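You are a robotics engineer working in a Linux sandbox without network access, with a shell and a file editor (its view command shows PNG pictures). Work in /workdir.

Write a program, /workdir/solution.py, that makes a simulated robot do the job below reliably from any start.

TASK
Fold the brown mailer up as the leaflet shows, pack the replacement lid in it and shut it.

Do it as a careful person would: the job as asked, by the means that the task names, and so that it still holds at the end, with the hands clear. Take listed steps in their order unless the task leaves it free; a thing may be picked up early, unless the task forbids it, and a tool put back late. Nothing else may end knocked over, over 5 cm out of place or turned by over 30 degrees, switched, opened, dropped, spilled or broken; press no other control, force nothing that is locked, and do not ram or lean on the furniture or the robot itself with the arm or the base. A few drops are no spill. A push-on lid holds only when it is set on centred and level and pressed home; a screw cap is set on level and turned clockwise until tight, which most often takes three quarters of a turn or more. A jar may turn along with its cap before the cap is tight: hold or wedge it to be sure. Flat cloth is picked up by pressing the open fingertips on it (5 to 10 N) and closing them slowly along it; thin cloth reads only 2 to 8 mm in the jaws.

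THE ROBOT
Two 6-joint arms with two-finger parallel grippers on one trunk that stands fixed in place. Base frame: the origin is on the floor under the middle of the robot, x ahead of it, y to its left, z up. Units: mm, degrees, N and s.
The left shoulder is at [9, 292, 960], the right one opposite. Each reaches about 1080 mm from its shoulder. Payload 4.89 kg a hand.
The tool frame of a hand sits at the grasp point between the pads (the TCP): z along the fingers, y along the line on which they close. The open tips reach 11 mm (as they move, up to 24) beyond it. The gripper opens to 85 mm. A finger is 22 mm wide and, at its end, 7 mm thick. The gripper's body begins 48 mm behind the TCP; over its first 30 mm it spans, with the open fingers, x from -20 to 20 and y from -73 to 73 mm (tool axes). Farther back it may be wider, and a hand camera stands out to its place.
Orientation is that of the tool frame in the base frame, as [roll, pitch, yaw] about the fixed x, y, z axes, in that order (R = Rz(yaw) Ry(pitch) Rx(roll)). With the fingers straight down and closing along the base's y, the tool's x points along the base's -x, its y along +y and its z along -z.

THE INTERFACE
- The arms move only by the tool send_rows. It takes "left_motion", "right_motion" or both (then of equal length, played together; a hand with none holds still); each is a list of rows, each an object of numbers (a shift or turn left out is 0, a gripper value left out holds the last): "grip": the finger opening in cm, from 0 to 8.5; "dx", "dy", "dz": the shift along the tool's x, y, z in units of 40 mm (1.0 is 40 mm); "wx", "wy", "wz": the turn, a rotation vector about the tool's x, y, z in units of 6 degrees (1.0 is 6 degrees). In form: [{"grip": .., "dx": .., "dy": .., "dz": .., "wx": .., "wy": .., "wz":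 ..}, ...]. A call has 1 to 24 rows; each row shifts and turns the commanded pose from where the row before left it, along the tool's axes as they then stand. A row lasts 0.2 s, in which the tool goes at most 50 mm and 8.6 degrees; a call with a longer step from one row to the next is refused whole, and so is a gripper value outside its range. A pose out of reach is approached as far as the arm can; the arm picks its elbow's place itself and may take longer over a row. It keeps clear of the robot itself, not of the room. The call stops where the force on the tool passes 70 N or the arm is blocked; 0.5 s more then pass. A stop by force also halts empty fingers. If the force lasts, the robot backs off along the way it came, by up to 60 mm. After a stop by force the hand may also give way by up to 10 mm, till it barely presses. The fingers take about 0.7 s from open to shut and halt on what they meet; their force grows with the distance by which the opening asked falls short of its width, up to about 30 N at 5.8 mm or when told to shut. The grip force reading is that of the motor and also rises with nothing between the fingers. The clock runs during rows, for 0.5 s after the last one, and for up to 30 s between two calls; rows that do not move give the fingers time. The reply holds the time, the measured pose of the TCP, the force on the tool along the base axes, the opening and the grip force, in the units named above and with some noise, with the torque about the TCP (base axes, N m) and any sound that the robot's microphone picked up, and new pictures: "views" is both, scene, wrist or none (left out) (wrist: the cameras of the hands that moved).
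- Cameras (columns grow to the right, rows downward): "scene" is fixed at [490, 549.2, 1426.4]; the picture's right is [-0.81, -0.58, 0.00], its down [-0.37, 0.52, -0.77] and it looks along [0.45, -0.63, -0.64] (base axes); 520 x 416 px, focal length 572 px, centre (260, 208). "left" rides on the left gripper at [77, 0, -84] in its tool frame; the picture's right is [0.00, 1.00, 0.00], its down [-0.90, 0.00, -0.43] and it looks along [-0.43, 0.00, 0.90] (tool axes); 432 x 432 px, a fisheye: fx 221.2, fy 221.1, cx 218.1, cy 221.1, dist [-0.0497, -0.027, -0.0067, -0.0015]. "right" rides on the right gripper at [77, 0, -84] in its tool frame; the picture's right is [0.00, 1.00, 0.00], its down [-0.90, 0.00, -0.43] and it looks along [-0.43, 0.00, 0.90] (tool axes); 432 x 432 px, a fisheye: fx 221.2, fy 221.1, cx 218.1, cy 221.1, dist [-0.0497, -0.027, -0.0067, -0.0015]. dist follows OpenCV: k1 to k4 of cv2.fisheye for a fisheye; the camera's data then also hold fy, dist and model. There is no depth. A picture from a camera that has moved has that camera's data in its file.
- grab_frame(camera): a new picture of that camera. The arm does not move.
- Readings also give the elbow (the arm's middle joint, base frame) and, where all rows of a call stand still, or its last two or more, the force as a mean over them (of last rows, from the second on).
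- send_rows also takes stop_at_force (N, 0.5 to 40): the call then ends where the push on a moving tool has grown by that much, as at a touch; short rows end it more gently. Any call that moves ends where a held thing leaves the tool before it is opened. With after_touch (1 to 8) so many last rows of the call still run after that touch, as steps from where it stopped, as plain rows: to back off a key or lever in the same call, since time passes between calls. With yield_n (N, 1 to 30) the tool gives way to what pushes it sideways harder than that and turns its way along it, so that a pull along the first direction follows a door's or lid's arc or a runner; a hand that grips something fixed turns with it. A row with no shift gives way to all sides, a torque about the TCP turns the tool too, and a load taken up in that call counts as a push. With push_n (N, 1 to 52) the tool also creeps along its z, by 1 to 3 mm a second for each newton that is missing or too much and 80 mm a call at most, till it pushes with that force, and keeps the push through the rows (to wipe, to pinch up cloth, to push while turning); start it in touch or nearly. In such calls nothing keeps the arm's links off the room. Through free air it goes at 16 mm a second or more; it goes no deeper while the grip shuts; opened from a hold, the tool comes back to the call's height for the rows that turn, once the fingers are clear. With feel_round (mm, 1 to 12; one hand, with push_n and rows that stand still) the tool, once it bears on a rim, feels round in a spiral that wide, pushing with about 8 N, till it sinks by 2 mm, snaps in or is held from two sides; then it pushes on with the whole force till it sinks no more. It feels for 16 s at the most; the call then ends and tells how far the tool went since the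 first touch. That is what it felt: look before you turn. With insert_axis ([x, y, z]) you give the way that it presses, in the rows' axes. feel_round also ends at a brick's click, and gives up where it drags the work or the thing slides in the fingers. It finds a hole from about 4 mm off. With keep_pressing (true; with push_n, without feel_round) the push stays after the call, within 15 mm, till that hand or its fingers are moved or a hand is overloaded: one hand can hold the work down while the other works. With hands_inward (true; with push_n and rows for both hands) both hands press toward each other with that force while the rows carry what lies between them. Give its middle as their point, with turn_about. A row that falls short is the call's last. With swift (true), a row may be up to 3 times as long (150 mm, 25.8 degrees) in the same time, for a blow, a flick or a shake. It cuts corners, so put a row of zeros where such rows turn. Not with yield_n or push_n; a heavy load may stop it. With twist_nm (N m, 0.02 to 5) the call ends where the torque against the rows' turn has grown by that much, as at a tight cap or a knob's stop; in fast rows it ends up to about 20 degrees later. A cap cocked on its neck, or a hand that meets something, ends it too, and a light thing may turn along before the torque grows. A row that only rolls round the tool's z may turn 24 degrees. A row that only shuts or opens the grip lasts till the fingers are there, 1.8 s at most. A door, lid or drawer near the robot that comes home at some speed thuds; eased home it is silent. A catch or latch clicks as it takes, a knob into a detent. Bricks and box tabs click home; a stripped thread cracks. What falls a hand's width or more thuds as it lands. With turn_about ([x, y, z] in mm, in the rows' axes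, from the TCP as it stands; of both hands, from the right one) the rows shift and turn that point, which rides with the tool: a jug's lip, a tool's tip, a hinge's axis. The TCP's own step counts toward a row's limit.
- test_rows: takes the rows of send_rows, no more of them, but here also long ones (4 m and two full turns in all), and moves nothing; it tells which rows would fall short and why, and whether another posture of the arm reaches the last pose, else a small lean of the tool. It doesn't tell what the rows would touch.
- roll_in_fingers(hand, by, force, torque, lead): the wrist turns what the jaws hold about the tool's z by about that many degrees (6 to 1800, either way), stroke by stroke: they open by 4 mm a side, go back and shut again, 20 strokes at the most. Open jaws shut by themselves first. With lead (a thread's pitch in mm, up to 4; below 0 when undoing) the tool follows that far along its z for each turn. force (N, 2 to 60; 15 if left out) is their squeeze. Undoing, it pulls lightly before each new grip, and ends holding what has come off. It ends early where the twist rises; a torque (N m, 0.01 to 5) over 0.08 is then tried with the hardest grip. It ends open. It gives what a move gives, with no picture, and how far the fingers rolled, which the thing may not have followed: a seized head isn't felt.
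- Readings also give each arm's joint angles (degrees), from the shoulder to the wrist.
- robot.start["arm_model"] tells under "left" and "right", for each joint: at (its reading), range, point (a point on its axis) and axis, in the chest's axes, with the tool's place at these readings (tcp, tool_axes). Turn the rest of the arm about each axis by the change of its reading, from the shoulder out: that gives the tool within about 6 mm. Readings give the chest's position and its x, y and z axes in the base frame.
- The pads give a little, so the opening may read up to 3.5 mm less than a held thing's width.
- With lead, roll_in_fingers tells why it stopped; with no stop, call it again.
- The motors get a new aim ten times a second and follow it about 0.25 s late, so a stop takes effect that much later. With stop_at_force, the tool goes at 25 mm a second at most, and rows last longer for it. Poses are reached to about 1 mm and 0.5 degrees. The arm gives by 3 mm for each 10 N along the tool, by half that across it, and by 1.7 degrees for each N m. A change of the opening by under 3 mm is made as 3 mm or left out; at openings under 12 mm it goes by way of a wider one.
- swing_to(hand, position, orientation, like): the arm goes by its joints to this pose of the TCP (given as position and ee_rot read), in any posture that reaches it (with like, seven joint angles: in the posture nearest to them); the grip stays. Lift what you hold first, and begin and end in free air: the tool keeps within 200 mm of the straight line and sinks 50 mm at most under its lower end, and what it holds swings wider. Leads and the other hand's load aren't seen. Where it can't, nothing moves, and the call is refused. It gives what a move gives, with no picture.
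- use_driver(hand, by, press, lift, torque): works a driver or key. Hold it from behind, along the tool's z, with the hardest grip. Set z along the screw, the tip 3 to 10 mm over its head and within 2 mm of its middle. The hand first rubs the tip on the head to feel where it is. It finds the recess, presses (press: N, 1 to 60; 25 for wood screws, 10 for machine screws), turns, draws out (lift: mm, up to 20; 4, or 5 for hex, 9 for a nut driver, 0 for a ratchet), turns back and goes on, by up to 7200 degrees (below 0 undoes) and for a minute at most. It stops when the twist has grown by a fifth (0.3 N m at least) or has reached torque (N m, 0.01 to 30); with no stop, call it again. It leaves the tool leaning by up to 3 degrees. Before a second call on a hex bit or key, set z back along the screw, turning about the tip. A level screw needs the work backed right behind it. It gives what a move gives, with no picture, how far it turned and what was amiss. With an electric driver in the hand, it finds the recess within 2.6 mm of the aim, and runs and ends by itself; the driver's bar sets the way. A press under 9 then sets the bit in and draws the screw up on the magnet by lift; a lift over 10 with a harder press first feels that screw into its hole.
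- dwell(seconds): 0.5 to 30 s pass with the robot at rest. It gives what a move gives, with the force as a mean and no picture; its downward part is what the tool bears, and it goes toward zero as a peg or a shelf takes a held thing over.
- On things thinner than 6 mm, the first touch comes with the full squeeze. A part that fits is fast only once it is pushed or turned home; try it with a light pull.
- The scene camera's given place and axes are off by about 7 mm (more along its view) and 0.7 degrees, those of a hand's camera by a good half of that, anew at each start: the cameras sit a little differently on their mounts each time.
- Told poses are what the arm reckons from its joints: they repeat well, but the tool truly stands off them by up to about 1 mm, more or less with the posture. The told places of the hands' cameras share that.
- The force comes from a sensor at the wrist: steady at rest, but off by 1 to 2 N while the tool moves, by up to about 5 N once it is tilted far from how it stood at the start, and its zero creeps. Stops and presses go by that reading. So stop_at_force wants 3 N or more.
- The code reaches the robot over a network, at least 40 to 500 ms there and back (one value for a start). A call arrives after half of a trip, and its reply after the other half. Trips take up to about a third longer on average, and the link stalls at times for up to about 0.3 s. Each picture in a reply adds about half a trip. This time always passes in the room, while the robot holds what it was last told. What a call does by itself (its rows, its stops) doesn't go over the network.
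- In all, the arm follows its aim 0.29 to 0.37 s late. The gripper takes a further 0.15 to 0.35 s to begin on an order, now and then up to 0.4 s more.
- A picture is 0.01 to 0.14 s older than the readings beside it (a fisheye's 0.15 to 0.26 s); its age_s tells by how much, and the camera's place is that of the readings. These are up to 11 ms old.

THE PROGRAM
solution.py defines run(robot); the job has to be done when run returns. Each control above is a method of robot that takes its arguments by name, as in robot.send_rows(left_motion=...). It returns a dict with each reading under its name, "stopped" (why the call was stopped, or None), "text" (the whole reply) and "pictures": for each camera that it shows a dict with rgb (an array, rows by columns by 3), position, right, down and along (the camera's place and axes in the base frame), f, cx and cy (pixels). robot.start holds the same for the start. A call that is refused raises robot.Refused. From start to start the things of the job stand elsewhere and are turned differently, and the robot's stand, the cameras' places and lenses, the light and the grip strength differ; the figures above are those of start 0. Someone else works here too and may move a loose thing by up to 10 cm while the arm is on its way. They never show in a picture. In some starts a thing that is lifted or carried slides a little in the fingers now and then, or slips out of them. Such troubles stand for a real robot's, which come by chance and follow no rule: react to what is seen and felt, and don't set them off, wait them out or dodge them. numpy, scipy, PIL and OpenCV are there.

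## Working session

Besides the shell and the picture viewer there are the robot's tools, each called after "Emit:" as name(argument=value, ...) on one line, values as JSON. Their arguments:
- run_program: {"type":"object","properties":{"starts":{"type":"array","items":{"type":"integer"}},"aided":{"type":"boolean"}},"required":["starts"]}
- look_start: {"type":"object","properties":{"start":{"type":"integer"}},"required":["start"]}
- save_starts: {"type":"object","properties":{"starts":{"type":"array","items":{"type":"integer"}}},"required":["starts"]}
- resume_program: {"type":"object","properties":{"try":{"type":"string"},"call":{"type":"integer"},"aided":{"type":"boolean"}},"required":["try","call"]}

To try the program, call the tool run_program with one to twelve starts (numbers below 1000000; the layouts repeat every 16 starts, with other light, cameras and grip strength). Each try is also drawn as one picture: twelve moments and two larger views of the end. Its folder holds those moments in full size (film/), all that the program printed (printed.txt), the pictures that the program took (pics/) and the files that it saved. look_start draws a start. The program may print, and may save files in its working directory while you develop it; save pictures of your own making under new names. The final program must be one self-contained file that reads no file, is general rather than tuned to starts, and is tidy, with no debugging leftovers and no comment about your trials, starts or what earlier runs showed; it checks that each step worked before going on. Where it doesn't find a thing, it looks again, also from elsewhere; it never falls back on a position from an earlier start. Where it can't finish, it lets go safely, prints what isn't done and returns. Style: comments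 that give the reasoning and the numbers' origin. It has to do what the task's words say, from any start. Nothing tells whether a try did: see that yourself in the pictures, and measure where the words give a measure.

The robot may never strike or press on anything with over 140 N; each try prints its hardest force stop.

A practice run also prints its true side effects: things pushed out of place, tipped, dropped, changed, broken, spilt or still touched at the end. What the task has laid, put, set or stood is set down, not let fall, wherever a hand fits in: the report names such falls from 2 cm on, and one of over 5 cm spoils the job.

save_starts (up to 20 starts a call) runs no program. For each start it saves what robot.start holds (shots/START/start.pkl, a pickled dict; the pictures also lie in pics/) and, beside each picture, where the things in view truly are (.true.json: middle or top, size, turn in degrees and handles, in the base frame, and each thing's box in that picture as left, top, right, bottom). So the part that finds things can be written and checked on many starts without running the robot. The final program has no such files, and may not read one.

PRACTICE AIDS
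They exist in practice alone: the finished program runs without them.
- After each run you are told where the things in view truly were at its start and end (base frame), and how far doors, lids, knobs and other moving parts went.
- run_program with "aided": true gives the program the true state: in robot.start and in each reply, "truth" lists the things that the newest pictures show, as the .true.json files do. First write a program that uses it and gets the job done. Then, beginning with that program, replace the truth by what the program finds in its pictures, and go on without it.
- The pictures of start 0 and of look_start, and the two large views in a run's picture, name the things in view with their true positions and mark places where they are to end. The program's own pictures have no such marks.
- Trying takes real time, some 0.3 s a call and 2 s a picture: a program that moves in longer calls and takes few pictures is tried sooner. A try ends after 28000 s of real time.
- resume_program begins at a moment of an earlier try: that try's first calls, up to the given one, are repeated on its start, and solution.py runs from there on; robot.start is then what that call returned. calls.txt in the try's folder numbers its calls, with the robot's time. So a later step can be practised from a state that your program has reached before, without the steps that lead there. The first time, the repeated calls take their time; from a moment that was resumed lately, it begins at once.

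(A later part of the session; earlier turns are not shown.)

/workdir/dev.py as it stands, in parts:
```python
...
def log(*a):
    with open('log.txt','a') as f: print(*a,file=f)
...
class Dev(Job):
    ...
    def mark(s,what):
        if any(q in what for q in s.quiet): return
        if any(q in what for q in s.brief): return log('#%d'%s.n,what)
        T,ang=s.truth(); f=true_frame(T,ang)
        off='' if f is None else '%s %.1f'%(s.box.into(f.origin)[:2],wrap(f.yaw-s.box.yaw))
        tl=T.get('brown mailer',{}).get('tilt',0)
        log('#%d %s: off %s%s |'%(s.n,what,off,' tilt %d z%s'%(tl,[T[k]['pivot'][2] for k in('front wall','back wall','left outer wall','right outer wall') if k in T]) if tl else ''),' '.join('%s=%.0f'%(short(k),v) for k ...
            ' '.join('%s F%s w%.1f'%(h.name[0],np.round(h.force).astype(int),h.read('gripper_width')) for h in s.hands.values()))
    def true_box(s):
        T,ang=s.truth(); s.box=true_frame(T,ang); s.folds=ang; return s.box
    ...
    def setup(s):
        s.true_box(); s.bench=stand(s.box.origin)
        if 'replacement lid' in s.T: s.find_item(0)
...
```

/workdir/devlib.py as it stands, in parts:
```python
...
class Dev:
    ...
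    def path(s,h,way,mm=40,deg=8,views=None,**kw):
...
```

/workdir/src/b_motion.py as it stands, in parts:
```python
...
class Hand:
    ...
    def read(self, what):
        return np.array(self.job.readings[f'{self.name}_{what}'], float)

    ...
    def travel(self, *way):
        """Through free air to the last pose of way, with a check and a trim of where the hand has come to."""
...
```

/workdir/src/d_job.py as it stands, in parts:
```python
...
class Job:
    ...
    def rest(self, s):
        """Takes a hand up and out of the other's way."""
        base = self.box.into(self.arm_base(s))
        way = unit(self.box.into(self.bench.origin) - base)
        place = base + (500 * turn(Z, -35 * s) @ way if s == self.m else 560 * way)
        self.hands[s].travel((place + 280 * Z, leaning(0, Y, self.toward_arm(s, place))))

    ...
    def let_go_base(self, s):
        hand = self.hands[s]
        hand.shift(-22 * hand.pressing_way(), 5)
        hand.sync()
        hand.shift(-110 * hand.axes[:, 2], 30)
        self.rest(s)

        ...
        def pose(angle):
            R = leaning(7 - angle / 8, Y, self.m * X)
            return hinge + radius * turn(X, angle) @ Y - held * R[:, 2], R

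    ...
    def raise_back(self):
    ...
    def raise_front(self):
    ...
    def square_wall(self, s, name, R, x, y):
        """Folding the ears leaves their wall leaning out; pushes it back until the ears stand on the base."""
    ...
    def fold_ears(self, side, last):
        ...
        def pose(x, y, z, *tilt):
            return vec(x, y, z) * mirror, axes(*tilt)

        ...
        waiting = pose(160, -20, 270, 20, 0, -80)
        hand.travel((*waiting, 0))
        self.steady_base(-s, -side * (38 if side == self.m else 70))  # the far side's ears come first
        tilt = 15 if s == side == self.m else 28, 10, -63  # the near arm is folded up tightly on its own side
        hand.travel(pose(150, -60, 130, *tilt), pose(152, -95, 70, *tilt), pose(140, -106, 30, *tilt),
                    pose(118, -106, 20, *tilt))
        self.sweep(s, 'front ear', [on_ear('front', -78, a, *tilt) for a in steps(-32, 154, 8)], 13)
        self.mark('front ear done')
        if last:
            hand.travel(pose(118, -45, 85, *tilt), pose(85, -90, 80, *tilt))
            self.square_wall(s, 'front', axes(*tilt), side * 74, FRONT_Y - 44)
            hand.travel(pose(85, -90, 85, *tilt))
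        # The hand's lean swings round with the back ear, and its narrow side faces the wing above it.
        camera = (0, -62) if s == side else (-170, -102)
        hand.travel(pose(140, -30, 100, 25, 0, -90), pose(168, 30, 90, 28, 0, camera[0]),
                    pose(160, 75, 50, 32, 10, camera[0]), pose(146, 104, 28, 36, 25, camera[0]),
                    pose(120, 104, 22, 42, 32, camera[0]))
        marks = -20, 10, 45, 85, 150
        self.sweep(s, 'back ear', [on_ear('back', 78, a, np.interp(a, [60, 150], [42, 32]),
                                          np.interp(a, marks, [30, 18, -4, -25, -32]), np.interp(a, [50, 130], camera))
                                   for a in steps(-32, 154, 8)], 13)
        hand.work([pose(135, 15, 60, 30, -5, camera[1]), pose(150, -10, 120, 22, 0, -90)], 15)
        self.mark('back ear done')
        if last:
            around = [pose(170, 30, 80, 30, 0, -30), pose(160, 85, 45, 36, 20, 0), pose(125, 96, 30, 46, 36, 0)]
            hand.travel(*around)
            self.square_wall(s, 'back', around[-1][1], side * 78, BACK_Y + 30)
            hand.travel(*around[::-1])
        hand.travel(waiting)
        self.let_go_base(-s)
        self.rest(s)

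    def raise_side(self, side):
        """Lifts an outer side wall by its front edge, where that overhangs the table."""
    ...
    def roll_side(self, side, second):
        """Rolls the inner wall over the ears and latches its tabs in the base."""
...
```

```bash
cd /workdir && cat dev.py solution.py chk.py fake.py kin.py cam.py lastlog
```

```text
import sys,glob,pickle
sys.path.insert(0,'/workdir')
for f in sorted(glob.glob('/workdir/src/*.py')): exec(compile(open(f).read(),f,'exec'))
np.set_printoptions(precision=1, suppress=True, linewidth=200)
def log(*a):
    with open('log.txt','a') as f: print(*a,file=f)
NAMES={'front wall':'front','back wall':'back','lid':'lid','tuck flap':'flap'}
for w,s in (('left',-1),('right',1)):
    for a,b in (('front ear','front ear'),('back ear','back ear'),('lid wing','wing'),('outer wall','outer'),('wall top','top'),('inner wall','inner')): NAMES[w+' '+a]=(b,s)
def short(k): return k if isinstance(k,str) else 'LxR'[k[1]+1]+''.join(w[0] for w in k[0].split())
def truth_of(rep):
    tr=rep.get('truth') or []
    if isinstance(tr,dict): tr=tr.get('things',[])
    return {t['name'].replace('brown mailer ',''):t for t in tr}
def true_frame(T,ang):
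    A=[];Bp=[]
    for n,k in NAMES.items():
        if n not in T: continue
        par=PANELS[k][0]; ok=True; q=par
        while q!='base':
            ok&=q in ang; q=PANELS[q][0]
        if not ok or (not isinstance(k,str) and k[0] in('front ear','back ear','wing')): continue
        A.append(on_panel(par,ang,*PANELS[k][1])[:2]); Bp.append(T[n]['pivot'][:2])
    m=T.get('brown mailer')
    if m is None and len(A)<2: return None
    y0=0
    if m: A.append([0,0]); Bp.append(m['centre'][:2]); y0=m['yaw']
    A=np.array(A);Bp=np.array(Bp,float)
    def res(v):
        r=(A@turn(Z,v[2])[:2,:2].T+v[:2]-Bp).ravel()
        return np.append(r,wrap(v[2]-y0) if m else 0)
    return Frame(*least_squares(res,[*Bp.mean(0),y0]).x)
class Dev(Job):
    quiet=()
    brief=('push from',)
    def __init__(s,robot):
        s.T={}; s.ang={}; s.n=0
        super().__init__(robot); s.note(robot.start); s.n=0
    def note(s,rep):
        s.n+=1
        T=truth_of(rep)
        if T: s.T.update(T); s.fresh=T; s.ang.update({NAMES[n]:t['now'] for n,t in T.items() if n in NAMES})
        if rep.get('stopped') and 'changed by as much' not in rep['stopped']: log('   STOP',rep['stopped'][:120])
        for l in rep.get('text','').split('\n'):
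            if any(w in l.lower() for w in ('sound','click','thud','short','heard')): log('   TEXT',l[:160])
        return super().note(rep)
    def truth(s,cams=('scene','left','right')):
        T={}
        for c in cams:
            rep=s.note(s.robot.grab_frame(camera=c)); T.update(truth_of(rep))
        return T,{NAMES[n]:t['now'] for n,t in T.items() if n in NAMES}
    def mark(s,what):
        if any(q in what for q in s.quiet): return
        if any(q in what for q in s.brief): return log('#%d'%s.n,what)
        T,ang=s.truth(); f=true_frame(T,ang)
        off='' if f is None else '%s %.1f'%(s.box.into(f.origin)[:2],wrap(f.yaw-s.box.yaw))
        tl=T.get('brown mailer',{}).get('tilt',0)
        log('#%d %s: off %s%s |'%(s.n,what,off,' tilt %d z%s'%(tl,[T[k]['pivot'][2] for k in('front wall','back wall','left outer wall','right outer wall') if k in T]) if tl else ''),' '.join('%s=%.0f'%(short(k),v) for k,v in sorted(ang.items(),key=lambda kv:short(kv[0])) if abs(v)>1.5),'|',
            ' '.join('%s F%s w%.1f'%(h.name[0],np.round(h.force).astype(int),h.read('gripper_width')) for h in s.hands.values()))
    def true_box(s):
        T,ang=s.truth(); s.box=true_frame(T,ang); s.folds=ang; return s.box
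    def find_flat_blank(s,h): s.true_box()
    def find_box(s,*a): s.true_box()
    def find_item(s,h):
        s.truth(); t=s.T['replacement lid']; s.item=Frame(*t['centre'][:2],t['yaw']); s.item=s.item.moved(-7*ITEMSIGN)
    def setup(s):
        s.true_box(); s.bench=stand(s.box.origin)
        if 'replacement lid' in s.T: s.find_item(0)
ITEMSIGN=-1
def stand(c):
    if c[1]>300 or c[0]+c[1]<0: 
        o=vec(790,90,0)+340*unit([-1,1,0])+(35+5)*unit([1,1,0]); return Frame(o[0],o[1],-45)
    return Frame(590+35,250,-90)
def probe(j,hand,tip,R,w=0):
    p,R0=hand.aim; Re=j.box.axes@R; pe=j.box.out(tip)-Re[:,2]*tip_length(w)
    row=dict(zip(('dx','dy','dz','wx','wy','wz'),map(float,[*R0.T@(pe-p)/40,*np.degrees(Rotation.from_matrix(R0.T@Re).as_rotvec())/6])))
    return j.robot.test_rows(**{hand.name+'_motion':[row]})['text'],pe,Re
import sys,time
sys.path.insert(0,'/workdir')
from dev import *
def run(robot):
    j=Dev(robot); j.setup(); j.quiet=('edge','flap','chain','ear done')
    try:
        j.raise_side(-1); j.raise_side(1); j.mark('outer'); j.true_box()
        j.roll_side(1,False); j.true_box(); j.roll_side(-1,True); j.mark('end')
    except Trouble as e: log('TROUBLE',e); j.mark('trouble')
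# offline checks: reach, arm-arm, gripper vs panels
import kin
from dev import *
STANDS={'A':Frame(625,250,-90),'B':stand((600,500))}
def boxpts(x0,x1,y0,y1,b0,b1,st=4):
    g=np.array(np.meshgrid(steps(x0,x1,st),steps(y0,y1,st),steps(b0,b1,st))).reshape(3,-1).T
    m=(g[:,0]==x0)|(g[:,0]==x1)|(g[:,1]==y0)|(g[:,1]==y1)|(g[:,2]==b0)|(g[:,2]==b1)
    return g[m]*[1,1,-1]
def cloud(w):
    """gripper surface points in tool axes from the tips; dict part->points"""
    t=tip_length(w); out={}
    f=[]
    for b in np.arange(0,39,1.5):
        th=np.interp(b,[0,5,8,38],[6.5,7,13,13])
        for sy in(-1,1):
            for x in np.linspace(-11,11,9):
                for y in np.linspace(0,th,5): f.append([x,sy*(w/2+y),-b])
    out['fing']=np.array(f); f=[]
    for b in np.arange(39,t+100,3):
        hw=np.interp(b,[38,48,t+68,t+80,t+100],[w/2+13,w/2+30,65+w/10,65,43])
        for sy in(-1,1):
            for x in np.linspace(-19.5,19.5,7)*min(1,.6+(b-39)/30):
                for y in np.linspace(w/2 if b<t+52 else 0,hw,9): f.append([x,sy*y,-b])
    out['link']=np.array(f)
    a=np.radians(np.arange(0,360,10)); out['body']=np.array([[40*np.cos(q),42*np.sin(q),-b] for q in a for b in np.arange(t+80,t+200,6)])
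    out['box']=boxpts(-58,-30,-17,17,t+85,t+130,6); out['cam']=boxpts(40,100,-15,15,t+80,t+115,6)
    return out
def gaps(tip,R,w,folds,skip=()):
    res=[]
    for part,P in cloud(w).items():
        W=tip+P@R.T
        for n,p in PANELS.items():
            if n in skip: continue
            Q,t=placed(n,folds); L=(W-t)@Q
            d=depth_in(p[3],L[:,:2]); dz=np.abs(L[:,2]-1.5)-1.5
            g=np.where((d>0)&(dz<0),-np.minimum(d,3),np.hypot(np.maximum(-d,0),np.maximum(dz,0))).min()
            res.append((g,part,short(n)))
    return sorted(res)
def arm(st,s,tip,R,w=0,box=None):
    b=STANDS[st] if box is None else STANDS[st].moved(*box); Rw=b.axes@R
    return kin.ik('left' if s<0 else 'right',b.out(tip)-Rw[:,2]*tip_length(w),Rw)
def wallB(A):
    return min(min((a-vec(790,90,0))@unit([-1,1,0]),(b-vec(790,90,0))@unit([-1,1,0]))+60-r for a,b,r,n in A['caps'])
def show(tag,s,tip,R,w=0,folds=None,other=None,skip=(),box=None):
    o='%-14s %s '%(tag,np.round(tip).astype(int))
    for st in 'AB':
        A=arm(st,s,tip,R,w,box)
        if A is None or 'caps' not in A: o+='| %s FAR %s '%(st,A and round(A['L'])); continue
        o+='| %s%s L%d q7 %d low %d'%(st,'' if A['ok'] else '!',A['L'],A['q7'],kin.low(A)[0])
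        if st=='B' and s>0: o+=' wall %d'%wallB(A)
        if other is not None:
            Bq=arm(st,-s,*other,box=box)
            if Bq and 'caps' in Bq: c=kin.clear(A,Bq); o+=' cl %d %s/%s'%c
        o+=' '
    if folds is not None: o+='| '+' '.join('%s-%s %.0f'%(p,n,g) for g,p,n in gaps(tip,R,w,folds,skip)[:3])
    print(o)
def az(a,s=1): return vec(s*np.cos(np.radians(a)),np.sin(np.radians(a)),0)
from scipy.spatial import cKDTree
import functools
cloud=functools.lru_cache(None)(cloud)
def allpts(tip,R,w): return tip+np.vstack(list(cloud(w).values()))[::2]@R.T
def armclear(A,B):
    hand=('link','fing','cam','w3')
    return min((kin.segd(a,b,c,d)-r-q,n,m) for a,b,r,n in A['caps'] for c,d,q,m in B['caps'] if not(n in hand[:3] and m in hand) and not (m in hand[:3] and n in hand))
def score(s,tip,R,w,folds,other,skip=(),tree=None,stands='AB',box=None):
    """dict of margins (mm-like)"""
    m={}
    for st in stands:
        A=arm(st,s,tip,R,w,box)
        if A is None or 'caps' not in A: return {'reach'+st:-99}
        m['far'+st]=(810-A['L'])/2; m['near'+st]=(A['L']-155)/2; m['q7'+st]=(165-abs(A['q7'])); m['low'+st]=kin.low(A)[0]
        if st=='B': m['wall']=wallB(A)/2
        if other is not None:
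            Bq=arm(st,-s,*other,box=box); c=armclear(A,Bq); m['arms%s %s/%s'%(st,c[1],c[2])]=c[0]/2
    if other is not None:
        tree=tree or cKDTree(allpts(*other)); m['hands']=tree.query(allpts(tip,R,w),distance_upper_bound=120)[0].min()/2
    if folds is not None:
        for g,p,n in gaps(tip,R,w,folds):
            if n in skip and p=='fing': continue
            m[p+'-'+n]=g*1.5; break
    return m
def worst(m,n=3): return ' '.join('%s=%.0f'%(k,v) for k,v in sorted(m.items(),key=lambda kv:kv[1])[:n])
# kinematic dry run: reports the worst margins between marks
from chk import *
import pickle
class Fake:
    def __init__(s,k):
        s.start=pickle.load(open('shots/%d/start.pkl'%k,'rb')); s.job=None; s.M={}; s.k=0
        s.P={h:[np.array(s.start[h+'_position'],float),Rotation.from_euler('xyz',s.start[h+'_ee_rot'],degrees=True).as_matrix(),85.] for h in('left','right')}
        s.q7={}
    def reply(s,stopped=None):
        r={'stopped':stopped,'text':''}
        for h,(p,R,w) in s.P.items():
            r[h+'_position']=p.copy(); r[h+'_ee_rot']=Rotation.from_matrix(R).as_euler('xyz',degrees=True); r[h+'_gripper_width']=max(w,3); r[h+'_ft_force']=[0,0,0]
        return r
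    def dwell(s,seconds): return s.reply()
    def note(s,k,v,h):
        j=s.job; p,R,w=s.P[h]
        if v<s.M.get(k,(1e9,))[0]: s.M[k]=(v,np.round(j.box.into(p+R[:,2]*tip_length(w))).astype(int))
    def check(s,h):
        j=s.job; p,R,w=s.P[h]; A=kin.ik(h,p,R); o='left' if h=='right' else 'right'; n=h[0]+':'
        if A is None or 'caps' not in A: return s.note(n+'reach',-99 if A is None else 816-A['L'],h)
        s.note(n+'far',816-A['L']+15,h); s.note(n+'near',A['L']-140,h); s.note(n+'q7',175-abs(A['q7'])+15,h)
        if j.bench.yaw>-60: s.note(n+'wall',wallB(A),h)
        for a,b,r,nm in A['caps']:
            if nm not in('fing','link','cam'):
                for q in(a,b,(a+b)/2):
                    q=j.bench.into(q); s.note(n+'table',np.hypot(max(0,-35-q[1]),q[2])-r,h)
        B=kin.ik(o,*s.P[o][:2])
        if B and 'caps' in B: c=armclear(A,B); s.note(n+'arms %s.%s'%c[1:],c[0],h)
        tip=j.box.into(p+R[:,2]*tip_length(w)); Rb=j.box.axes.T@R
        po,Ro,wo=s.P[o]
        if np.linalg.norm(po-p)<300:
            s.note(n+'hands',cKDTree(allpts(po+Ro[:,2]*tip_length(wo),Ro,round(wo))).query(allpts(p+R[:,2]*tip_length(w),R,round(w))[::3],distance_upper_bound=100)[0].min(),h)
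        if tip[2]<260 and s.panels:
            for g,part,nm in gaps(tip,Rb,round(w),j.folds)[:6]:
                s.note(n+part+'-'+nm,g*3,h)
    panels=True
    def send_rows(s,left_motion=None,right_motion=None,**o):
        for h,rows in(('left',left_motion),('right',right_motion)):
            if not rows: continue
            if 'stop_at_force' in o: rows=rows[:max(1,len(rows)//2)]
            for i,r in enumerate(rows):
                p,R,w=s.P[h]; d=np.array([r.get(k,0) for k in('dx','dy','dz')])*40
                s.P[h]=[p+R@d,R@Rotation.from_rotvec(np.radians([6*r.get(k,0) for k in('wx','wy','wz')])).as_matrix(),r.get('grip',w/10)*10]
                if np.linalg.norm(d)>12 or i%3==0 or i==len(rows)-1: s.check(h)
        return s.reply('touch' if 'stop_at_force' in o else None)
class Dry(Job):
    limit=25
    def __init__(s,st,folds={}):
        r=Fake(0 if st=='A' else 3); super().__init__(r); r.job=s; s.box=s.bench=STANDS[st]; s.folds=dict(folds); s.st=st
        r.panels=False; s.rest(1); s.rest(-1); r.M={}; r.panels=True
    def mark(s,what):
        M=s.robot.M; s.robot.M={}
        print(s.st,what,'::',' '.join('%s=%.0f%s'%(k,v/(3 if '-' in k else 1),str(p).replace('  ',' ')) for k,(v,p) in sorted(M.items(),key=lambda kv:kv[1][0])[:7] if v<s.limit))
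    def find_box(s,*a): pass
    def find_item(s,*a): pass
import numpy as np
from devlib import *
SG={'left':1,'right':-1}
def ik(h,p,R):
    """points of the arm for the start branch; returns dict or None"""
    s=SG[h]; B=np.array([60,420*s,960.]); z=R[:,2]; W=p-242*z
    d=W-B; r=np.hypot(d[0],d[1])
    if r<140: return None
    az=np.arctan2(d[1],d[0])+s*np.arcsin(134/r)
    f=np.array([np.cos(az),np.sin(az),0]); lat=np.array([-f[1],f[0],0]); inb=-s*lat
    a5=np.cross(z,lat); n=np.linalg.norm(a5)
    if n<0.2: return None
    a5/=n            # wrist-2 axis, pointing from wrist 1 to wrist 2
    W2=W-100*a5; W1=W2-127*inb
    q=W1-B; x=q@f; y=q[2]; L=np.hypot(x,y)
    if L>816.5 or L<40: return dict(ok=False,L=L)
    flex=np.arccos(np.clip((L*L-425**2-392.2**2)/(2*425*392.2),-1,1))
    el=np.arctan2(y,x)+np.arctan2(392.2*np.sin(flex),425+392.2*np.cos(flex))
    E=B+425*(np.cos(el)*f+np.array([0,0,np.sin(el)]))
    q2=90-np.degrees(el); q7=np.degrees(np.arctan2(R[:,1]@a5,-(R[:,0]@a5)))*-s
    caps=[(B+138*inb,E+138*inb,58,'upper'),(E+150*inb,E-40*inb,58,'elbow'),(E+7*inb,W1,45,'fore'),(W1-20*inb,W2,45,'w1'),(W2-20*a5,W,45,'w2'),(W-20*z,p-100*z,42,'w3'),
      (p-68*z+45*R[:,1],p-68*z-45*R[:,1],25,'link'),(p-60*z,p+10*z,15,'fing'),(p-97*z,p-97*z+80*R[:,0],22,'cam')]
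    return dict(ok=np.degrees(flex)<=164 and -95<=q2<=112,L=L,flex=np.degrees(flex),q1=-s*np.degrees(az),q2=q2,q7=q7,caps=caps,E=E+138*inb,W=W,W1=W1)
def segd(a,b,c,d):
    t=np.linspace(0,1,13)[:,None]; P=a+(b-a)*t; u=d-c
    k=np.clip((P-c)@u/(u@u),0,1)[:,None]
    return np.linalg.norm(P-c-k*u,axis=1).min()
def clear(A,B):
    return min((segd(a,b,c,d)-r-q,n,m) for a,b,r,n in A['caps'] for c,d,q,m in B['caps'])
def low(A): return min((min(a[2],b[2])-r-740,n) for a,b,r,n in A['caps'] if n not in('fing',))
if __name__=='__main__':
    import pickle
    for k in (0,3,5):
        s=pickle.load(open('shots/%d/start.pkl'%k,'rb'))
        for h in SG:
            a=ik(h,np.array(s[h+'_position']),rpy(s[h+'_ee_rot']))
            print(h,s[h+'_joint angles'],s[h+'_elbow'],'|',np.array([a['q1'],a['q2'],a['flex'],a['q7']]),a['E'])
import numpy as np, cv2
def project(pic, P):
    P=np.asarray(P,float)
    d=P-np.asarray(pic['position'],float)
    x=d@np.asarray(pic['right'],float); y=d@np.asarray(pic['down'],float); z=d@np.asarray(pic['along'],float)
    if pic.get('model')=='fisheye':
        r=np.hypot(x,y); th=np.arctan2(r,z); k=pic['dist']; t2=th*th
        td=th*(1+t2*(k[0]+t2*(k[1]+t2*(k[2]+t2*k[3]))))
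        s=td/np.maximum(r,1e-9)
        u=pic['cx']+pic['f']*x*s; v=pic['cy']+pic['fy']*y*s
        bad=th>1.35
    else:
        u=pic['cx']+pic['f']*x/z; v=pic['cy']+pic['f']*y/z; bad=z<=0
    u=np.where(bad,-1e4,u); v=np.where(bad,-1e4,v)
    return np.stack([u,v],-1)
def warp(pic,P):
    uv=project(pic,P).astype(np.float32)
    return cv2.remap(pic['rgb'],uv[...,0]-0.5,uv[...,1]-0.5,cv2.INTER_LINEAR)
#!/bin/bash
d=$(ls -d /workdir/runs/*/ | tail -1); echo $d; cat $d/log.txt | cut -c1-${1:-200}
```

```bash
cd /workdir && cat my/square_walls.txt; cat t1.py; cat t2.py; ls runs | tail -8; ls my
```

```text
    def square_walls(self):
        """Sets the front and back walls upright between the two hands: a crease stays where it is put within 15 degrees."""
        way = unit(self.toward_arm(-self.m, 0 * Z) - Y)
        jobs = [(self.far, 'front', -1, leaning(35, way, -Y)), (self.near, 'back', 1, leaning(30, Y, self.m * X))]
        ends = [pushing(name, {name: 88.5}, R, 0, way * (BACK_Y + 42)) for _, name, way, R in jobs]
        self.near.travel((vec(self.m * 220, 130, 170), leaning(20, Y, self.m * X), 0))
        for (hand, _, way, R), end in zip(jobs, ends):
            hand.travel((end + vec(0, way * 55, 50), R, 0), (end + way * 22 * Y, R))
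        for gap in (10, 5, 2, 0):
            for (hand, _, way, R), end in zip(jobs, ends):
                hand.work([(end + way * gap * Y, R)], 3)
        self.mark('squared')
        for (hand, _, way, R), end in zip(jobs, ends):
            hand.work([(end + way * 15 * Y, R)], 4)
        for (hand, _, way, R), end in zip(jobs, ends):
            hand.travel((end + vec(0, way * 55, 50), R))
        self.near.travel((vec(self.m * 220, 130, 170), leaning(20, Y, self.m * X)))
        self.rest(1)
        self.rest(-1)

from fake import *
import fake
for st in 'BA':
    j=Dry(st,{'front':84,'back':80,'lid':-10,'flap':3,('front ear',1):90,('back ear',1):90}); j.limit=40
    def mk(what,m=j.mark):
        m(what)
        if what=='front ear done': j.folds['front ear',-1]=90
        if what=='back ear done': j.folds['back ear',-1]=90
    j.mark=mk
    og=fake.gaps; fake.gaps=lambda *a: [g for g in og(*a) if not (g[1]=='fing' and g[2] in('base','Ro','Lo','Rt','Lt','Ri','Li'))]
    j.fold_ears(-1,True); j.mark('end');  fake.gaps=og
from chk import *
import itertools,sys
res=[]
Rh=leaning(42,-Y,-Y); other=(vec(38,27,9),Rh,0); tree=cKDTree(allpts(*other))
for x,lean,a,cam,h in itertools.product(eval(sys.argv[1]),(34,40,46),(90,105),(180,-160),(35,50)):
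    R=leaning(lean,az(a),az(cam)); M={}
    for back,lid in ((74,-10),(92,-10)):
        f={'front':88,'back':back,'lid':lid}; f.update({(n,s):90 for n in('front ear','back ear') for s in(1,-1)})
        tip=pushing('back',f,R,x,56.5+h)
        m=score(-1,tip,R,0,None,other,tree=tree)
        for g,p,n in gaps(tip,R,0,f):
            if p=='fing': continue
            m[p+n+str(back)]=g; break
        for k,v in m.items(): M[k]=min(v,M.get(k,99))
    res.append((round(min(M.values())),x,lean,a,cam,h,worst(M,4)))
res.sort(reverse=True)
for r in res[:8]: print(r)
036_start3
037_start3
038_start3
039_start3
040_start3
041_start3
042_start3
043_start3
a.png
b.png
g.png
leaf.png
lefts.png
scenes0.png
scenes1.png
square_walls.txt
top.png
v.png
```

View /workdir/start0/pics/000_scene.png

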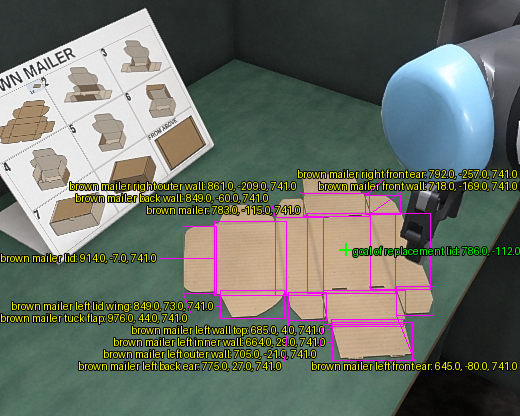

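```bash
cd /workdir && python - <<'E'
s=open('src/d_job.py').read()
old=s[s.index("        if last:\n            around ="):s.index("        hand.travel(waiting)\n        self.let_go_base(-s)\n        self.rest(s)\n\n    def raise_side")]
new='''        if last:
            around = [pose(215, 20, 130, 10, 0, -60), pose(215, 170, 110, 12, 60, -10), pose(150, 200, 55, 24, 85, 0),
                      pose(45, 160, 38, 38, 90, 0), pose(40, 110, 36, 44, 90, 0)]
            hand.travel(*around)
            self.square_wall(s, 'back', around[-1][1], side * 40, BACK_Y + 35)
            hand.travel(*around[::-1])
'''
s=s.replace(old,new)
open('src/d_job.py','w').write(s)
E
time python t1.py
```

```text
B front ear held :: r:link-Rfe=-3[38 27 9] l:fing-Lfe=-3[-129 -69  23] r:body-front=6[38 27 9] l:hands=19[-63 -30 27] r:cam-front=8[38 27 9] l:link-Lfe=10[-129 -69  23] r:link-front=12[38 27 9]
B front ear done :: l:hands=19[-63 -30 27]
B front squared [-74.  -82.4  37.1] [-74.  -72.3  46.1] :: l:fing-front=2[-74 -82 37] l:fing-Lfe=3[-74 -82 37] l:link-front=11[-74 -95 31] l:link-Lfe=12[-74 -90 33]
B back ear held :: l:fing-Lbe=-3[-128  65  23] l:fing-Lfe=4[-81 21 26] l:fing-front=6[-74 -87 35] l:link-Lw=7[-116  98  22] l:link-Lfe=9[-81 21 26] l:link-front=11[-74 -87 35] l:fing-back=12[-61 35 27]
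B back ear done :: l:fing-Lfe=4[-81 21 26] l:link-Lfe=9[-81 21 26] l:fing-back=12[-61 35 27]
B back squared [-40.   69.   31.5] [-40.   61.3  36.7] :: l:fing-back=-3[-40 69 31] l:link-lid=-3[-40 76 29] l:fing-lid=6[-40 69 31] l:link-flap=11[-40 69 31]
B end :: l:link-lid=-3[-40 74 30] r:link-Rfe=-2[38 28 14] l:fing-back=5[-40 74 30] r:body-front=8[38 28 14] r:cam-front=9[38 28 14] l:fing-lid=11[-40 74 30] l:link-flap=12[-40 74 30]
A front ear held :: r:link-Rfe=-3[38 27 9] l:fing-Lfe=-3[-129 -69  23] r:body-front=6[38 27 9] l:hands=19[-63 -30 27] r:cam-front=8[38 27 9] l:link-Lfe=10[-129 -69  23] r:link-front=12[38 27 9]
A front ear done :: l:hands=19[-63 -30 27]
A front squared [-74.  -82.4  37.1] [-74.  -72.3  46.1] :: l:fing-front=2[-74 -82 37] l:fing-Lfe=3[-74 -82 37] l:link-front=11[-74 -95 31] l:link-Lfe=12[-74 -90 33]
A back ear held :: l:fing-Lbe=-3[-128  65  23] l:fing-Lfe=4[-81 21 26] l:fing-front=6[-74 -87 35] l:link-Lw=7[-116  98  22] l:link-Lfe=9[-81 21 26] l:link-front=11[-74 -87 35] l:fing-back=12[-61 35 27]
A back ear done :: l:fing-Lfe=4[-81 21 26] l:link-Lfe=9[-81 21 26] l:fing-back=12[-61 35 27]
A back squared [-40.   69.   31.5] [-40.   61.3  36.7] :: l:fing-back=-3[-40 69 31] l:link-lid=-3[-40 76 29] l:arms elbow.w3=6[-45 160 38] l:far=18[-45 160 38] l:fing-lid=6[-40 69 31] l:link-flap=11[-40 69 31] l:arms upper.w3=34[-43 135 37]
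A end :: l:link-lid=-3[-40 74 30] r:link-Rfe=-2[38 28 14] l:arms elbow.w3=6[-45 160 38] l:fing-back=5[-40 74 30] l:far=18[-45 160 38] r:body-front=8[38 28 14] r:cam-front=9[38 28 14]
real	0m8.297s
user	0m8.328s
sys	0m0.044s
```

```bash
cd /workdir && python - <<'E'
s=open('src/d_job.py').read()
s=s.replace("""pose(150, 200, 55, 24, 85, 0),
                      pose(45, 160, 38, 38, 90, 0), pose(40, 110, 36, 44, 90, 0)]""","""pose(150, 195, 50, 22, 85, 0),
                      pose(45, 165, 32, 28, 90, 0), pose(40, 112, 30, 42, 90, 0)]""")
open('src/d_job.py','w').write(s)
E
python t1.py | grep -E "back sq|end"; sed -n 1,12p runs/041_start3/log.txt | cut -c1-220; grep -n "done" runs/041_start3/log.txt | cut -c1-200
```

```text
B back squared [-40.   69.3  31.4] [-40.   61.5  36.7] :: l:fing-back=-3[-40 69 31] l:link-lid=-3[-40 82 27] l:fing-lid=6[-40 69 31] l:link-flap=9[-40 69 31] l:body-lid=10[-40 69 31]
B end :: l:link-lid=-3[-40 74 30] r:link-Rfe=-2[38 28 14] l:fing-back=5[-40 74 30] r:body-front=8[38 28 14] r:cam-front=9[38 28 14] l:fing-lid=11[-40 74 30] l:link-flap=11[-40 74 30]
A back squared [-40.   69.3  31.4] [-40.   61.5  36.7] :: l:fing-back=-3[-40 69 31] l:link-lid=-3[-40 82 27] l:fing-lid=6[-40 69 31] l:link-flap=9[-40 69 31] l:body-lid=10[-40 69 31]
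A end :: l:link-lid=-3[-40 74 30] r:link-Rfe=-2[38 28 14] l:fing-back=5[-40 74 30] r:body-front=8[38 28 14] r:cam-front=9[38 28 14] l:fing-lid=11[-40 74 30] l:link-flap=11[-40 74 30]
#68 back held [-18.8  16.3  22. ] [-20.   17.   23.2]: off [ 0.3 -2.5] 0.1 | Lbe=-49 Rbe=-49 back=152 flap=3 lid=-23 | l F[-2  4 20] w0.0 r F[ 2 -4 32] w0.0
#72 back done: off [ 0.4 -2.4] 0.1 | Lbe=-25 Rbe=-25 back=89 flap=3 lid=-9 | l F[0 1 1] w0.0 r F[ 2 -5 33] w0.0
#101 front held [ 40.  -16.7  26.4] [ 40.  -18.8  26.4]: off [-0.1  0.8] 0.4 | Lbe=-25 Lfe=-56 Rbe=-25 Rfe=-56 back=88 flap=3 front=154 lid=-9 | l F[ 1  1 32] w0.0 r F[ 2 -5  6] w0.0
#105 front done: off [-0.2  0.8] 0.4 | Lbe=-25 Lfe=-30 Rbe=-25 Rfe=-30 back=88 flap=3 front=92 lid=-9 | l F[ 1  1 32] w0.0 r F[ 1 -2 -2] w0.0
#119 walls: off [0. 0.] 0.0 | Lbe=-25 Lfe=-30 Rfe=-30 back=88 flap=3 front=91 lid=-9 | l F[0 0 0] w0.0 r F[0 0 0] w0.0
#137 front ear held: off [-0.2 -0.3] 0.2 | Lbe=-25 Lfe=-30 Rbe=-25 Rfe=152 back=87 front=82 | l F[1 0 2] w0.0 r F[ 2 -1 32] w0.0
#148 back ear held: off [-0.5 -0.9] -0.2 | Lbe=-25 Lfe=-30 Rbe=152 Rfe=91 back=78 front=81 lid=-9 | l F[ 1 -1  0] w0.0 r F[ 2 -2 32] w0.0
#185 front ear held: off [ 0.6 -1.6] -2.2 | Lbe=-25 Lfe=154 Rbe=90 Rfe=88 back=77 flap=3 front=87 lid=-9 | l F[-1  1  0] w0.0 r F[ 3  2 31] w0.0
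#195 back ear held: off [ 0.6 -1.7] -2.8 | Lbe=151 Lfe=92 Rbe=90 Rfe=86 back=77 front=88 lid=-9 | l F[-1  0 -2] w0.0 r F[ 3  0 31] w0.0
#215 ears: off [0. 0.] 0.0 | Lbe=90 Lfe=92 Rfe=85 back=77 flap=3 front=88 lid=-9 | l F[0 0 0] w0.0 r F[0 0 0] w0.0
   TEXT left hand out of reach, approached as far as the arm can: row 4 (row 4: the arm would meet the robot's body; short by 22.0 mm and 0.0 degrees)
   TEXT left hand out of reach, approached as far as the arm can: row 1 (row 1: the arm would meet the robot's body; short by 16.0 mm and 0.0 degrees)
2:#72 back done: off [ 0.4 -2.4] 0.1 | Lbe=-25 Rbe=-25 back=89 flap=3 lid=-9 | l F[0 1 1] w0.0 r F[ 2 -5 33] w0.0
4:#105 front done: off [-0.2  0.8] 0.4 | Lbe=-25 Lfe=-30 Rbe=-25 Rfe=-30 back=88 flap=3 front=92 lid=-9 | l F[ 1  1 32] w0.0 r F[ 1 -2 -2] w0.0
```

```bash
cd /workdir && cat > solution.py <<'E'
import sys,time
sys.path.insert(0,'/workdir')
from dev import *
def run(robot):
    j=Dev(robot); j.setup(); j.quiet=('edge','flap','chain','ear done','ear held','outer',' held')
    try:
        j.rest(1); j.rest(-1)
        j.raise_back(); j.true_box(); j.raise_front(); j.true_box(); j.mark('walls')
        j.fold_ears(1,False); j.true_box(); j.fold_ears(-1,True); j.true_box(); j.mark('ears')
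        j.raise_side(-1); j.raise_side(1); j.mark('sides up'); j.true_box()
        j.roll_side(1,False); j.mark('first'); j.true_box(); j.roll_side(-1,True); j.mark('end')
    except Trouble as e: log('TROUBLE',e); j.mark('trouble')
E
```

```text
(no output)
```

Emit:
resume_program(try="021_start3", call=94, aided=true)

```text
start 3: the program ran to its end; ended at 729 s after 359 calls; force stops 0; side effects: post box right inner is still touched; picture: runs/044_start3/film.png
truly, at the start (base frame, mm): brown mailer middle [598.0, 566.0, 741.0], turned 8.0 degrees; replacement lid middle [691.0, 350.0, 756.0], turned 157.0 degrees; brown mailer inside top [597.0, 570.0, 743.0], turned 8.0 degrees; brown mailer left wall top middle [444.0, 544.0, 741.0], turned to 0.0 degrees (shut 90.0, open 0.0); brown mailer left outer wall middle [476.0, 549.0, 741.0], turned to -0.0 degrees (shut 90.0, open 0.0); brown mailer left inner wall middle [413.0, 540.0, 741.0], turned to 0.0 degrees (shut 90.0, open 0.0); brown mailer left back ear middle [472.0, 633.0, 741.0], turned to 0.0 degrees (shut 90.0, open 0.0); brown mailer left front ear middle [496.0, 467.0, 741.0], turned to -0.0 degrees (shut 90.0, open 0.0); brown mailer back wall middle [586.0, 651.0, 741.0], turned to -0.0 degrees (shut 90.0, open 0.0); brown mailer left lid wing middle [471.0, 720.0, 741.0], turned to 0.0 degrees (shut 90.0, open 0.0); brown mailer front wall middle [610.0, 482.0, 741.0], turned to 0.0 degrees (shut 90.0, open 0.0); brown mailer lid middle [574.0, 734.0, 741.0], turned to -0.0 degrees (shut 90.0, open 0.0); brown mailer right outer wall middle [719.0, 584.0, 741.0], turned to -0.0 degrees (shut 90.0, open 0.0); brown mailer right back ear middle [699.0,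 666.0, 741.0], turned to 0.0 degrees (shut 90.0, open 0.0); brown mailer tuck flap middle [562.0, 814.0, 741.0], turned to -0.0 degrees (shut 90.0, open 0.0); brown mailer right front ear middle [723.0, 499.0, 741.0], turned to -0.0 degrees (shut 90.0, open 0.0)
truly, at the end (base frame, mm): brown mailer middle [536.0, 425.0, 741.0], turned -43.0 degrees; replacement lid middle [920.0, 339.0, 756.0], turned 163.0 degrees; brown mailer inside top [539.0, 428.0, 743.0], turned -43.0 degrees; brown mailer right inner wall middle [650.0, 319.0, 777.0], turned to 38.6 degrees (shut 90.0, open 0.0); brown mailer right wall top middle [649.0, 320.0, 746.0], turned to 50.1 degrees (shut 90.0, open 0.0); brown mailer right front ear middle [579.0, 327.0, 775.0], turned to 71.6 degrees (shut 90.0, open 0.0); brown mailer right outer wall middle [626.0, 341.0, 742.0], turned to 1.2 degrees (shut 90.0, open 0.0); brown mailer right back ear middle [625.0, 388.0, 771.0], turned to 88.9 degrees (shut 90.0, open 0.0); brown mailer right lid wing middle [661.0, 408.0, 854.0], turned to 0.0 degrees (shut 90.0, open 0.0); brown mailer front wall middle [492.0, 377.0, 769.0], turned to 72.4 degrees (shut 90.0, open 0.0); brown mailer back wall middle [576.0, 468.0, 771.0], turned to 85.4 degrees (shut 90.0, open 0.0); brown mailer tuck flap middle [596.0, 489.0, 932.0], turned to 2.8 degrees (shut 90.0, open 0.0); brown mailer lid middle [586.0, 478.0, 853.0], turned to -7.4 degrees (shut 90.0, open 0.0); brown mailer left lid wing middle [510.0, 548.0, 854.0], turned to 0.0 degrees (shut 90.0, open 0.0); brown mailer left inner wall middle [416.0, 537.0, 802.0], turned to -0.0 degrees (shut 90.0, open 0.0); brown mailer left wall top middle [434.0, 520.0, 781.0], turned to -0.0 degrees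 (shut 90.0, open 0.0)
truly, parts that move: brown mailer left wall top turns from 90 (shut) to 0 (open) degrees: 0 at the start, 0 to 0 on the way, -0 at the end; brown mailer left outer wall turns from 90 (shut) to 0 (open) degrees: -0 at the start, -0 to 87.3 on the way, 39.9 at the end; brown mailer left inner wall turns from 90 (shut) to 0 (open) degrees: 0 at the start, 0 to 0 on the way, -0 at the end; brown mailer left back ear turns from 90 (shut) to 0 (open) degrees: 0 at the start, -45.1 to 152.5 on the way, 90.2 at the end; brown mailer left front ear turns from 90 (shut) to 0 (open) degrees: -0 at the start, -38 to 146.1 on the way, 81.9 at the end; brown mailer back wall turns from 90 (shut) to 0 (open) degrees: -0 at the start, -0 to 151.1 on the way, 85.4 at the end; brown mailer left lid wing turns from 90 (shut) to 0 (open) degrees: 0 at the start, 0 to 0 on the way, 0 at the end; brown mailer front wall turns from 90 (shut) to 0 (open) degrees: 0 at the start, 0 to 149.3 on the way, 72.4 at the end
```

```bash
cd /workdir && ./lastlog 230
```

```text
/workdir/runs/044_start3/
#77 back done: off [-0.3 -2.7] 0.1 | Lbe=-22 Rbe=-22 back=88 flap=3 lid=-8 | l F[1 1 1] w0.0 r F[ 1 -5 33] w0.0
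#110 front done: off [-0.7  0.7] 0.5 | Lbe=-22 Lfe=-19 Rbe=-22 Rfe=-19 back=87 flap=3 front=89 lid=-8 | l F[ 2  3 31] w0.0 r F[ 1 -1 -1] w0.0
#121 walls: off [0. 0.] 0.0 | Lbe=-22 Lfe=-19 Rfe=-19 back=87 flap=3 front=89 lid=-8 | l F[0 0 0] w0.0 r F[0 0 0] w0.0
#180 front squared [-74.4 -69.4  44.4] [-74.  -72.3  46.1]: off [-0.  -0.5] -0.4 | Lbe=-22 Lfe=87 Rbe=91 Rfe=81 back=77 flap=3 front=92 lid=-8 | l F[0 0 0] w0.0 r F[ 1 -1 32] w0.0
#201 back squared [-39.8  59.6  34. ] [-40.   61.5  36.7]: off [-0.1 -0.4] -0.4 | Lbe=90 Lfe=86 Rbe=91 Rfe=81 back=92 front=89 lid=-7 | l F[0 3 2] w0.0 r F[ 1 -2 32] w0.0
#225 ears: off [0. 0.] 0.0 | Lbe=90 Lfe=86 Rfe=81 back=89 flap=3 front=89 lid=-7 | l F[0 0 0] w0.0 r F[ 0  1 -1] w0.0
#279 sides up: off [0.2 0.8] -0.3 | Lbe=90 Lfe=84 Lo=48 Rfe=89 back=88 flap=3 front=86 lid=-7 | l F[0 0 0] w0.0 r F[0 0 0] w0.0
#299 inner level: off [-0.1 -0.8] 0.3 | Lbe=90 Lfe=84 Lo=48 Rbe=91 Rfe=90 Ri=12 Ro=90 Rt=71 back=88 front=86 lid=-7 | l F[-1 -1  4] w46.8 r F[ 2  2 32] w0.0
   STOP stopped in row 6 (left hand): the held thing left the tool; the commanded pose is now the measured one
#308 inner down: off [ 0. -1.] 0.4 | Lbe=90 Lfe=84 Lo=48 Rfe=89 Ri=60 Ro=89 Rt=98 back=88 front=86 lid=-7 | l F[-2  0  2] w27.2 r F[ 2  1 32] w0.0
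#312 tabs over: off [ 3.1 -0.9] 0.8 | Lbe=90 Lfe=83 Lo=46 Rfe=89 Ri=68 Ro=89 Rt=94 back=88 front=86 lid=-7 | l F[-20   0  -3] w30.8 r F[ 9 -1 32] w0.0
#316 tabs in: off [ 3.9 -0.9] 0.8 | Lbe=90 Lfe=82 Lo=43 Rfe=89 Ri=86 Ro=89 Rt=82 back=88 front=86 lid=-7 | l F[-26  -1  24] w33.1 r F[10 -1 31] w0.0
#320 let go: off [ 4.  -0.7] 0.9 | Lbe=90 Lfe=82 Lo=42 Rbe=89 Rfe=88 Ri=47 Ro=52 Rt=58 back=88 front=86 lid=-7 | l F[0 0 0] w27.2 r F[ 9 -2 31] w0.0
#330 pressed 0: off [ 3.2 -0.8] 1.0 | Lbe=90 Lfe=82 Lo=40 Rbe=89 Rfe=87 Ri=62 Ro=51 Rt=58 back=88 front=87 lid=-7 | l F[-3 -5 20] w0.0 r F[ 9  0 31] w0.0
#344 first: off [ 1.6 -0.1] 1.1 | Lbe=90 Lfe=81 Lo=40 Rfe=88 Ri=47 back=88 flap=3 front=87 lid=-7 | l F[0 0 0] w46.4 r F[-1  0  0] w0.0
TROUBLE the side wall is not between the fingers
#359 trouble: off [-67.3  18.3] 0.2 | Rbe=89 Rfe=72 Ri=39 Rt=50 back=85 flap=3 front=72 lid=-7 | l F[0 0 0] w46.4 r F[ 1 -1  0] w2.9
```

```bash
cd /workdir && for r in 036 037 038 039 040; do echo == $r; cut -c1-210 runs/${r}_start3/log.txt; done; ls runs/040_start3
```

```text
== 036
   STOP stopped in row 3 (left hand): the force on the tool passed its limit at 70 N (the readings are from after the stop); the
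TROUBLE the left hand was stopped: stopped in row 3 (left hand): the force on the tool passed its limit at 70 N (the readings are from after the stop); the commanded pose is now the measured one
#8 trouble: off [ 4.  -0.8] 0.4 | Lbe=79 Lfe=82 Lo=39 Rbe=90 Rfe=90 Ri=109 Ro=90 Rt=70 Rw=3 back=85 front=88 lid=-11 | l F[-7 -1  6] w4.4 r F[ 6 -1  2] w0.0
== 037
   TEXT left hand out of reach, approached as far as the arm can: row 4 (row 4: the arm would meet the other arm; short by 11.0 mm and 0.0 degrees)
   TEXT left hand out of reach, approached as far as the arm can: row 1 (row 1: the arm would meet the other arm; short by 12.0 mm and 2.0 degrees)
   TEXT left hand out of reach, approached as far as the arm can: row 1 (row 1: the arm would meet the other arm; short by 12.0 mm and 2.0 degrees)
   TEXT left hand out of reach, approached as far as the arm can: row 1 (row 1: the arm would meet the other arm; short by 12.0 mm and 2.0 degrees)
TROUBLE the left hand cannot reach its place
#11 trouble: off [-0.4 -0.2] 0.5 | Lbe=81 Lfe=84 Lo=45 Rbe=90 Rfe=90 Ri=109 Ro=90 Rt=70 Rw=3 back=85 flap=3 front=88 lid=-11 | l F[ 0 10  6] w0.0 r F[ 2 -4 32] w0.0
== 038
14 64 [89.2 -0.  63.7] [89.8, 69.5, 108.7] 85.1 87.5 [-0.  -0.3  0.9]
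18 62 [89.1 -0.6 62.4] [89.8, 69.5, 108.7] 85.1 87.5 [ 0.3 -0.2  1.4]
22 60 [89.3 -0.6 62. ] [89.8, 69.6, 108.6] 85.1 87.5 [-0.1  0.3  5.6]
26 58 [89.6 -0.3 61.9] [89.8, 69.6, 108.5] 85.1 87.5 [ 0.1 -2.1 10.7]
30 56 [89.8 -0.1 61.8] [89.8, 69.7, 108.4] 85.1 87.5 [-0.2 -2.4 13. ]
34 54 [89.8 -0.1 61.7] [89.8, 69.7, 108.4] 85.1 87.5 [ 0.4 -2.5 17.5]
38 52 [90.   0.  61.6] [89.7, 69.8, 108.3] 85.1 87.6 [-1.6 -0.8 22. ]
42 50 [90.3  0.2 61.4] [89.7, 69.9, 108.2] 85.1 87.6 [-1.4 -3.5 26.7]
46 free [88.5 -0.1 99.3] [51.6, 52.9, 64.0] 85.1 87.6 [0.1 0.1 0.1]
== 039
10 75 [87.1  0.1 22.9] [88.7, 72.5, 91.2, 89.4, None] 82.7 87.2 [-2.2  0.5  1.8] tab 70.31 5.44
14 79 [91.2 -0.2 23.6] [89.0, 72.5, 97.0, 89.4, None] 82.7 87.2 [-2.   0.8  0.4] tab 76.08 3.84
18 83 [93.5  0.2 23.8] [89.3, 72.4, 100.5, 89.4, 89.4] 82.7 87.2 [-5.   0.7  0.2] tab 79.53 3.18
22 85 [94.9 -0.1 24. ] [89.5, 70.6, 104.0, 89.5, 89.4] 82.7 87.2 [-6.1  0.5 -0.4] tab 81.34 3.13
26 86 [97.1 -0.1 24.1] [89.8, 69.6, 108.3, 89.5, 89.5] 82.7 87.3 [-6.4  0.6  1.7] tab 84.77 2.94
30 87 [97.5  0.  23.8] [89.8, 69.6, 108.5, 89.5, 89.5] 82.7 87.3 [-7.2  0.9  4.1] tab 84.97 2.93
34 88 [98.3  0.3 22.7] [90.0, 69.5, 110.5, 89.5, 89.5] 82.7 87.3 [-8.6 -1.1  4.9] tab 86.93 2.88
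38 89 [99.   0.3 22.3] [90.0, 69.8, 110.2, 89.5, 89.5] 82.7 87.3 [-7.6  0.   4.2] tab 86.92 2.85
42 90 [99.2  0.6 21.2] [89.9, 70.2, 109.9, 89.5, 89.5] 82.7 87.4 [-9.5 -1.   5.2] tab 87.01 2.81
46 91 [99.7  0.7 20.4] [89.9, 70.9, 109.2, 89.5, 89.5] 82.7 87.4 [-13.1  -0.7   6.7] tab 86.98 2.74
50 92 [100.3   0.7  19.6] [89.9, 72.3, 107.9, 89.5, 89.5] 82.8 87.5 [-14.4  -0.4   7.9] tab 87.03 2.58
54 93 [100.7   1.   17.6] [89.8, 73.0, 107.2, 89.5, 89.5] 82.8 87.5 [-14.3  -0.8   8.2] tab 87.01 2.51
58 93 [100.7   0.8  16.2] [89.8, 73.8, 106.4, 89.5, 89.5] 82.9 87.5 [-14.3  -0.8   8.3] tab 86.98 2.42
62 93 [100.8   0.9  14.1] [89.8, 74.5, 105.7, 89.5, 89.5] 82.9 87.6 [-15.1   1.6   7.6] tab 86.96 2.34
66 91 [100.5   0.6  11.8] [89.8, 74.9, 105.3, 89.5, 89.5] 83.0 87.6 [-11.5   0.7   6.2] tab 86.94 2.29
70 89 [100.    0.3   9. ] [89.8, 75.0, 105.2, 89.5, 89.5] 83.0 87.6 [-6.1  0.1  3.6] tab 86.94 2.28
#75 free: off [ 1.9 -0.1] 0.6 | Lbe=79 Lfe=84 Lo=45 Rbe=90 Rfe=90 Ri=105 Ro=90 Rt=74 Rw=3 back=83 front=88 lid=-11 | l F[0 0 0] w24.4 r F[ 4 -1 32] w0.0
== 040
13 64 [88.7  0.1 64.1] [89.7, 74.0, 105.0, 89.5, 89.5] 83.0 87.6 [-0.  -0.3  1.3]
17 62 [88.8 -0.4 62.7] [89.7, 74.0, 105.0, 89.5, 89.5] 83.0 87.6 [ 0.1 -0.4  1.1]
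21 60 [88.5 -0.  61.8] [89.7, 74.5, 104.5, 89.5, 89.5] 83.0 87.6 [-0.  -1.7  5.8]
25 58 [88.6  0.1 61.6] [89.6, 76.0, 103.1, 89.5, 89.5] 83.0 87.6 [-1.  -0.5  8.7]
29 56 [88.8  0.2 61.3] [89.6, 78.0, 101.2, 89.5, 89.4] 83.1 87.6 [-2.2 -0.8 13.2]
33 54 [89.1  0.2 61.1] [89.5, 80.3, 98.9, 89.5, 89.4] 83.2 87.6 [-4.  -1.7 18.2]
   TEXT heard: click, click
37 52 [89.3  0.3 61. ] [89.5, 80.5, 98.7, 89.5, 89.5] 85.5 87.7 [-4.  -1.6 20.8]
41 50 [89.3  0.3 61. ] [89.5, 80.5, 98.7, 89.5, 89.5] 86.1 87.7 [-3.2 -1.7 25.2]
45 free [ 88.3  -0.2 100. ] [89.6, 80.4, 98.8, 89.5, None] 87.1 87.7 [ 0.4 -0.3  0.2]
48 later [ 88.3  -0.2 100. ] [89.6, 80.4, 98.8, None, None] 87.4 87.7 [ 0.4 -0.3  0.2]
calls.txt
film
film.png
log.txt
pics
printed.txt
solution.py
```

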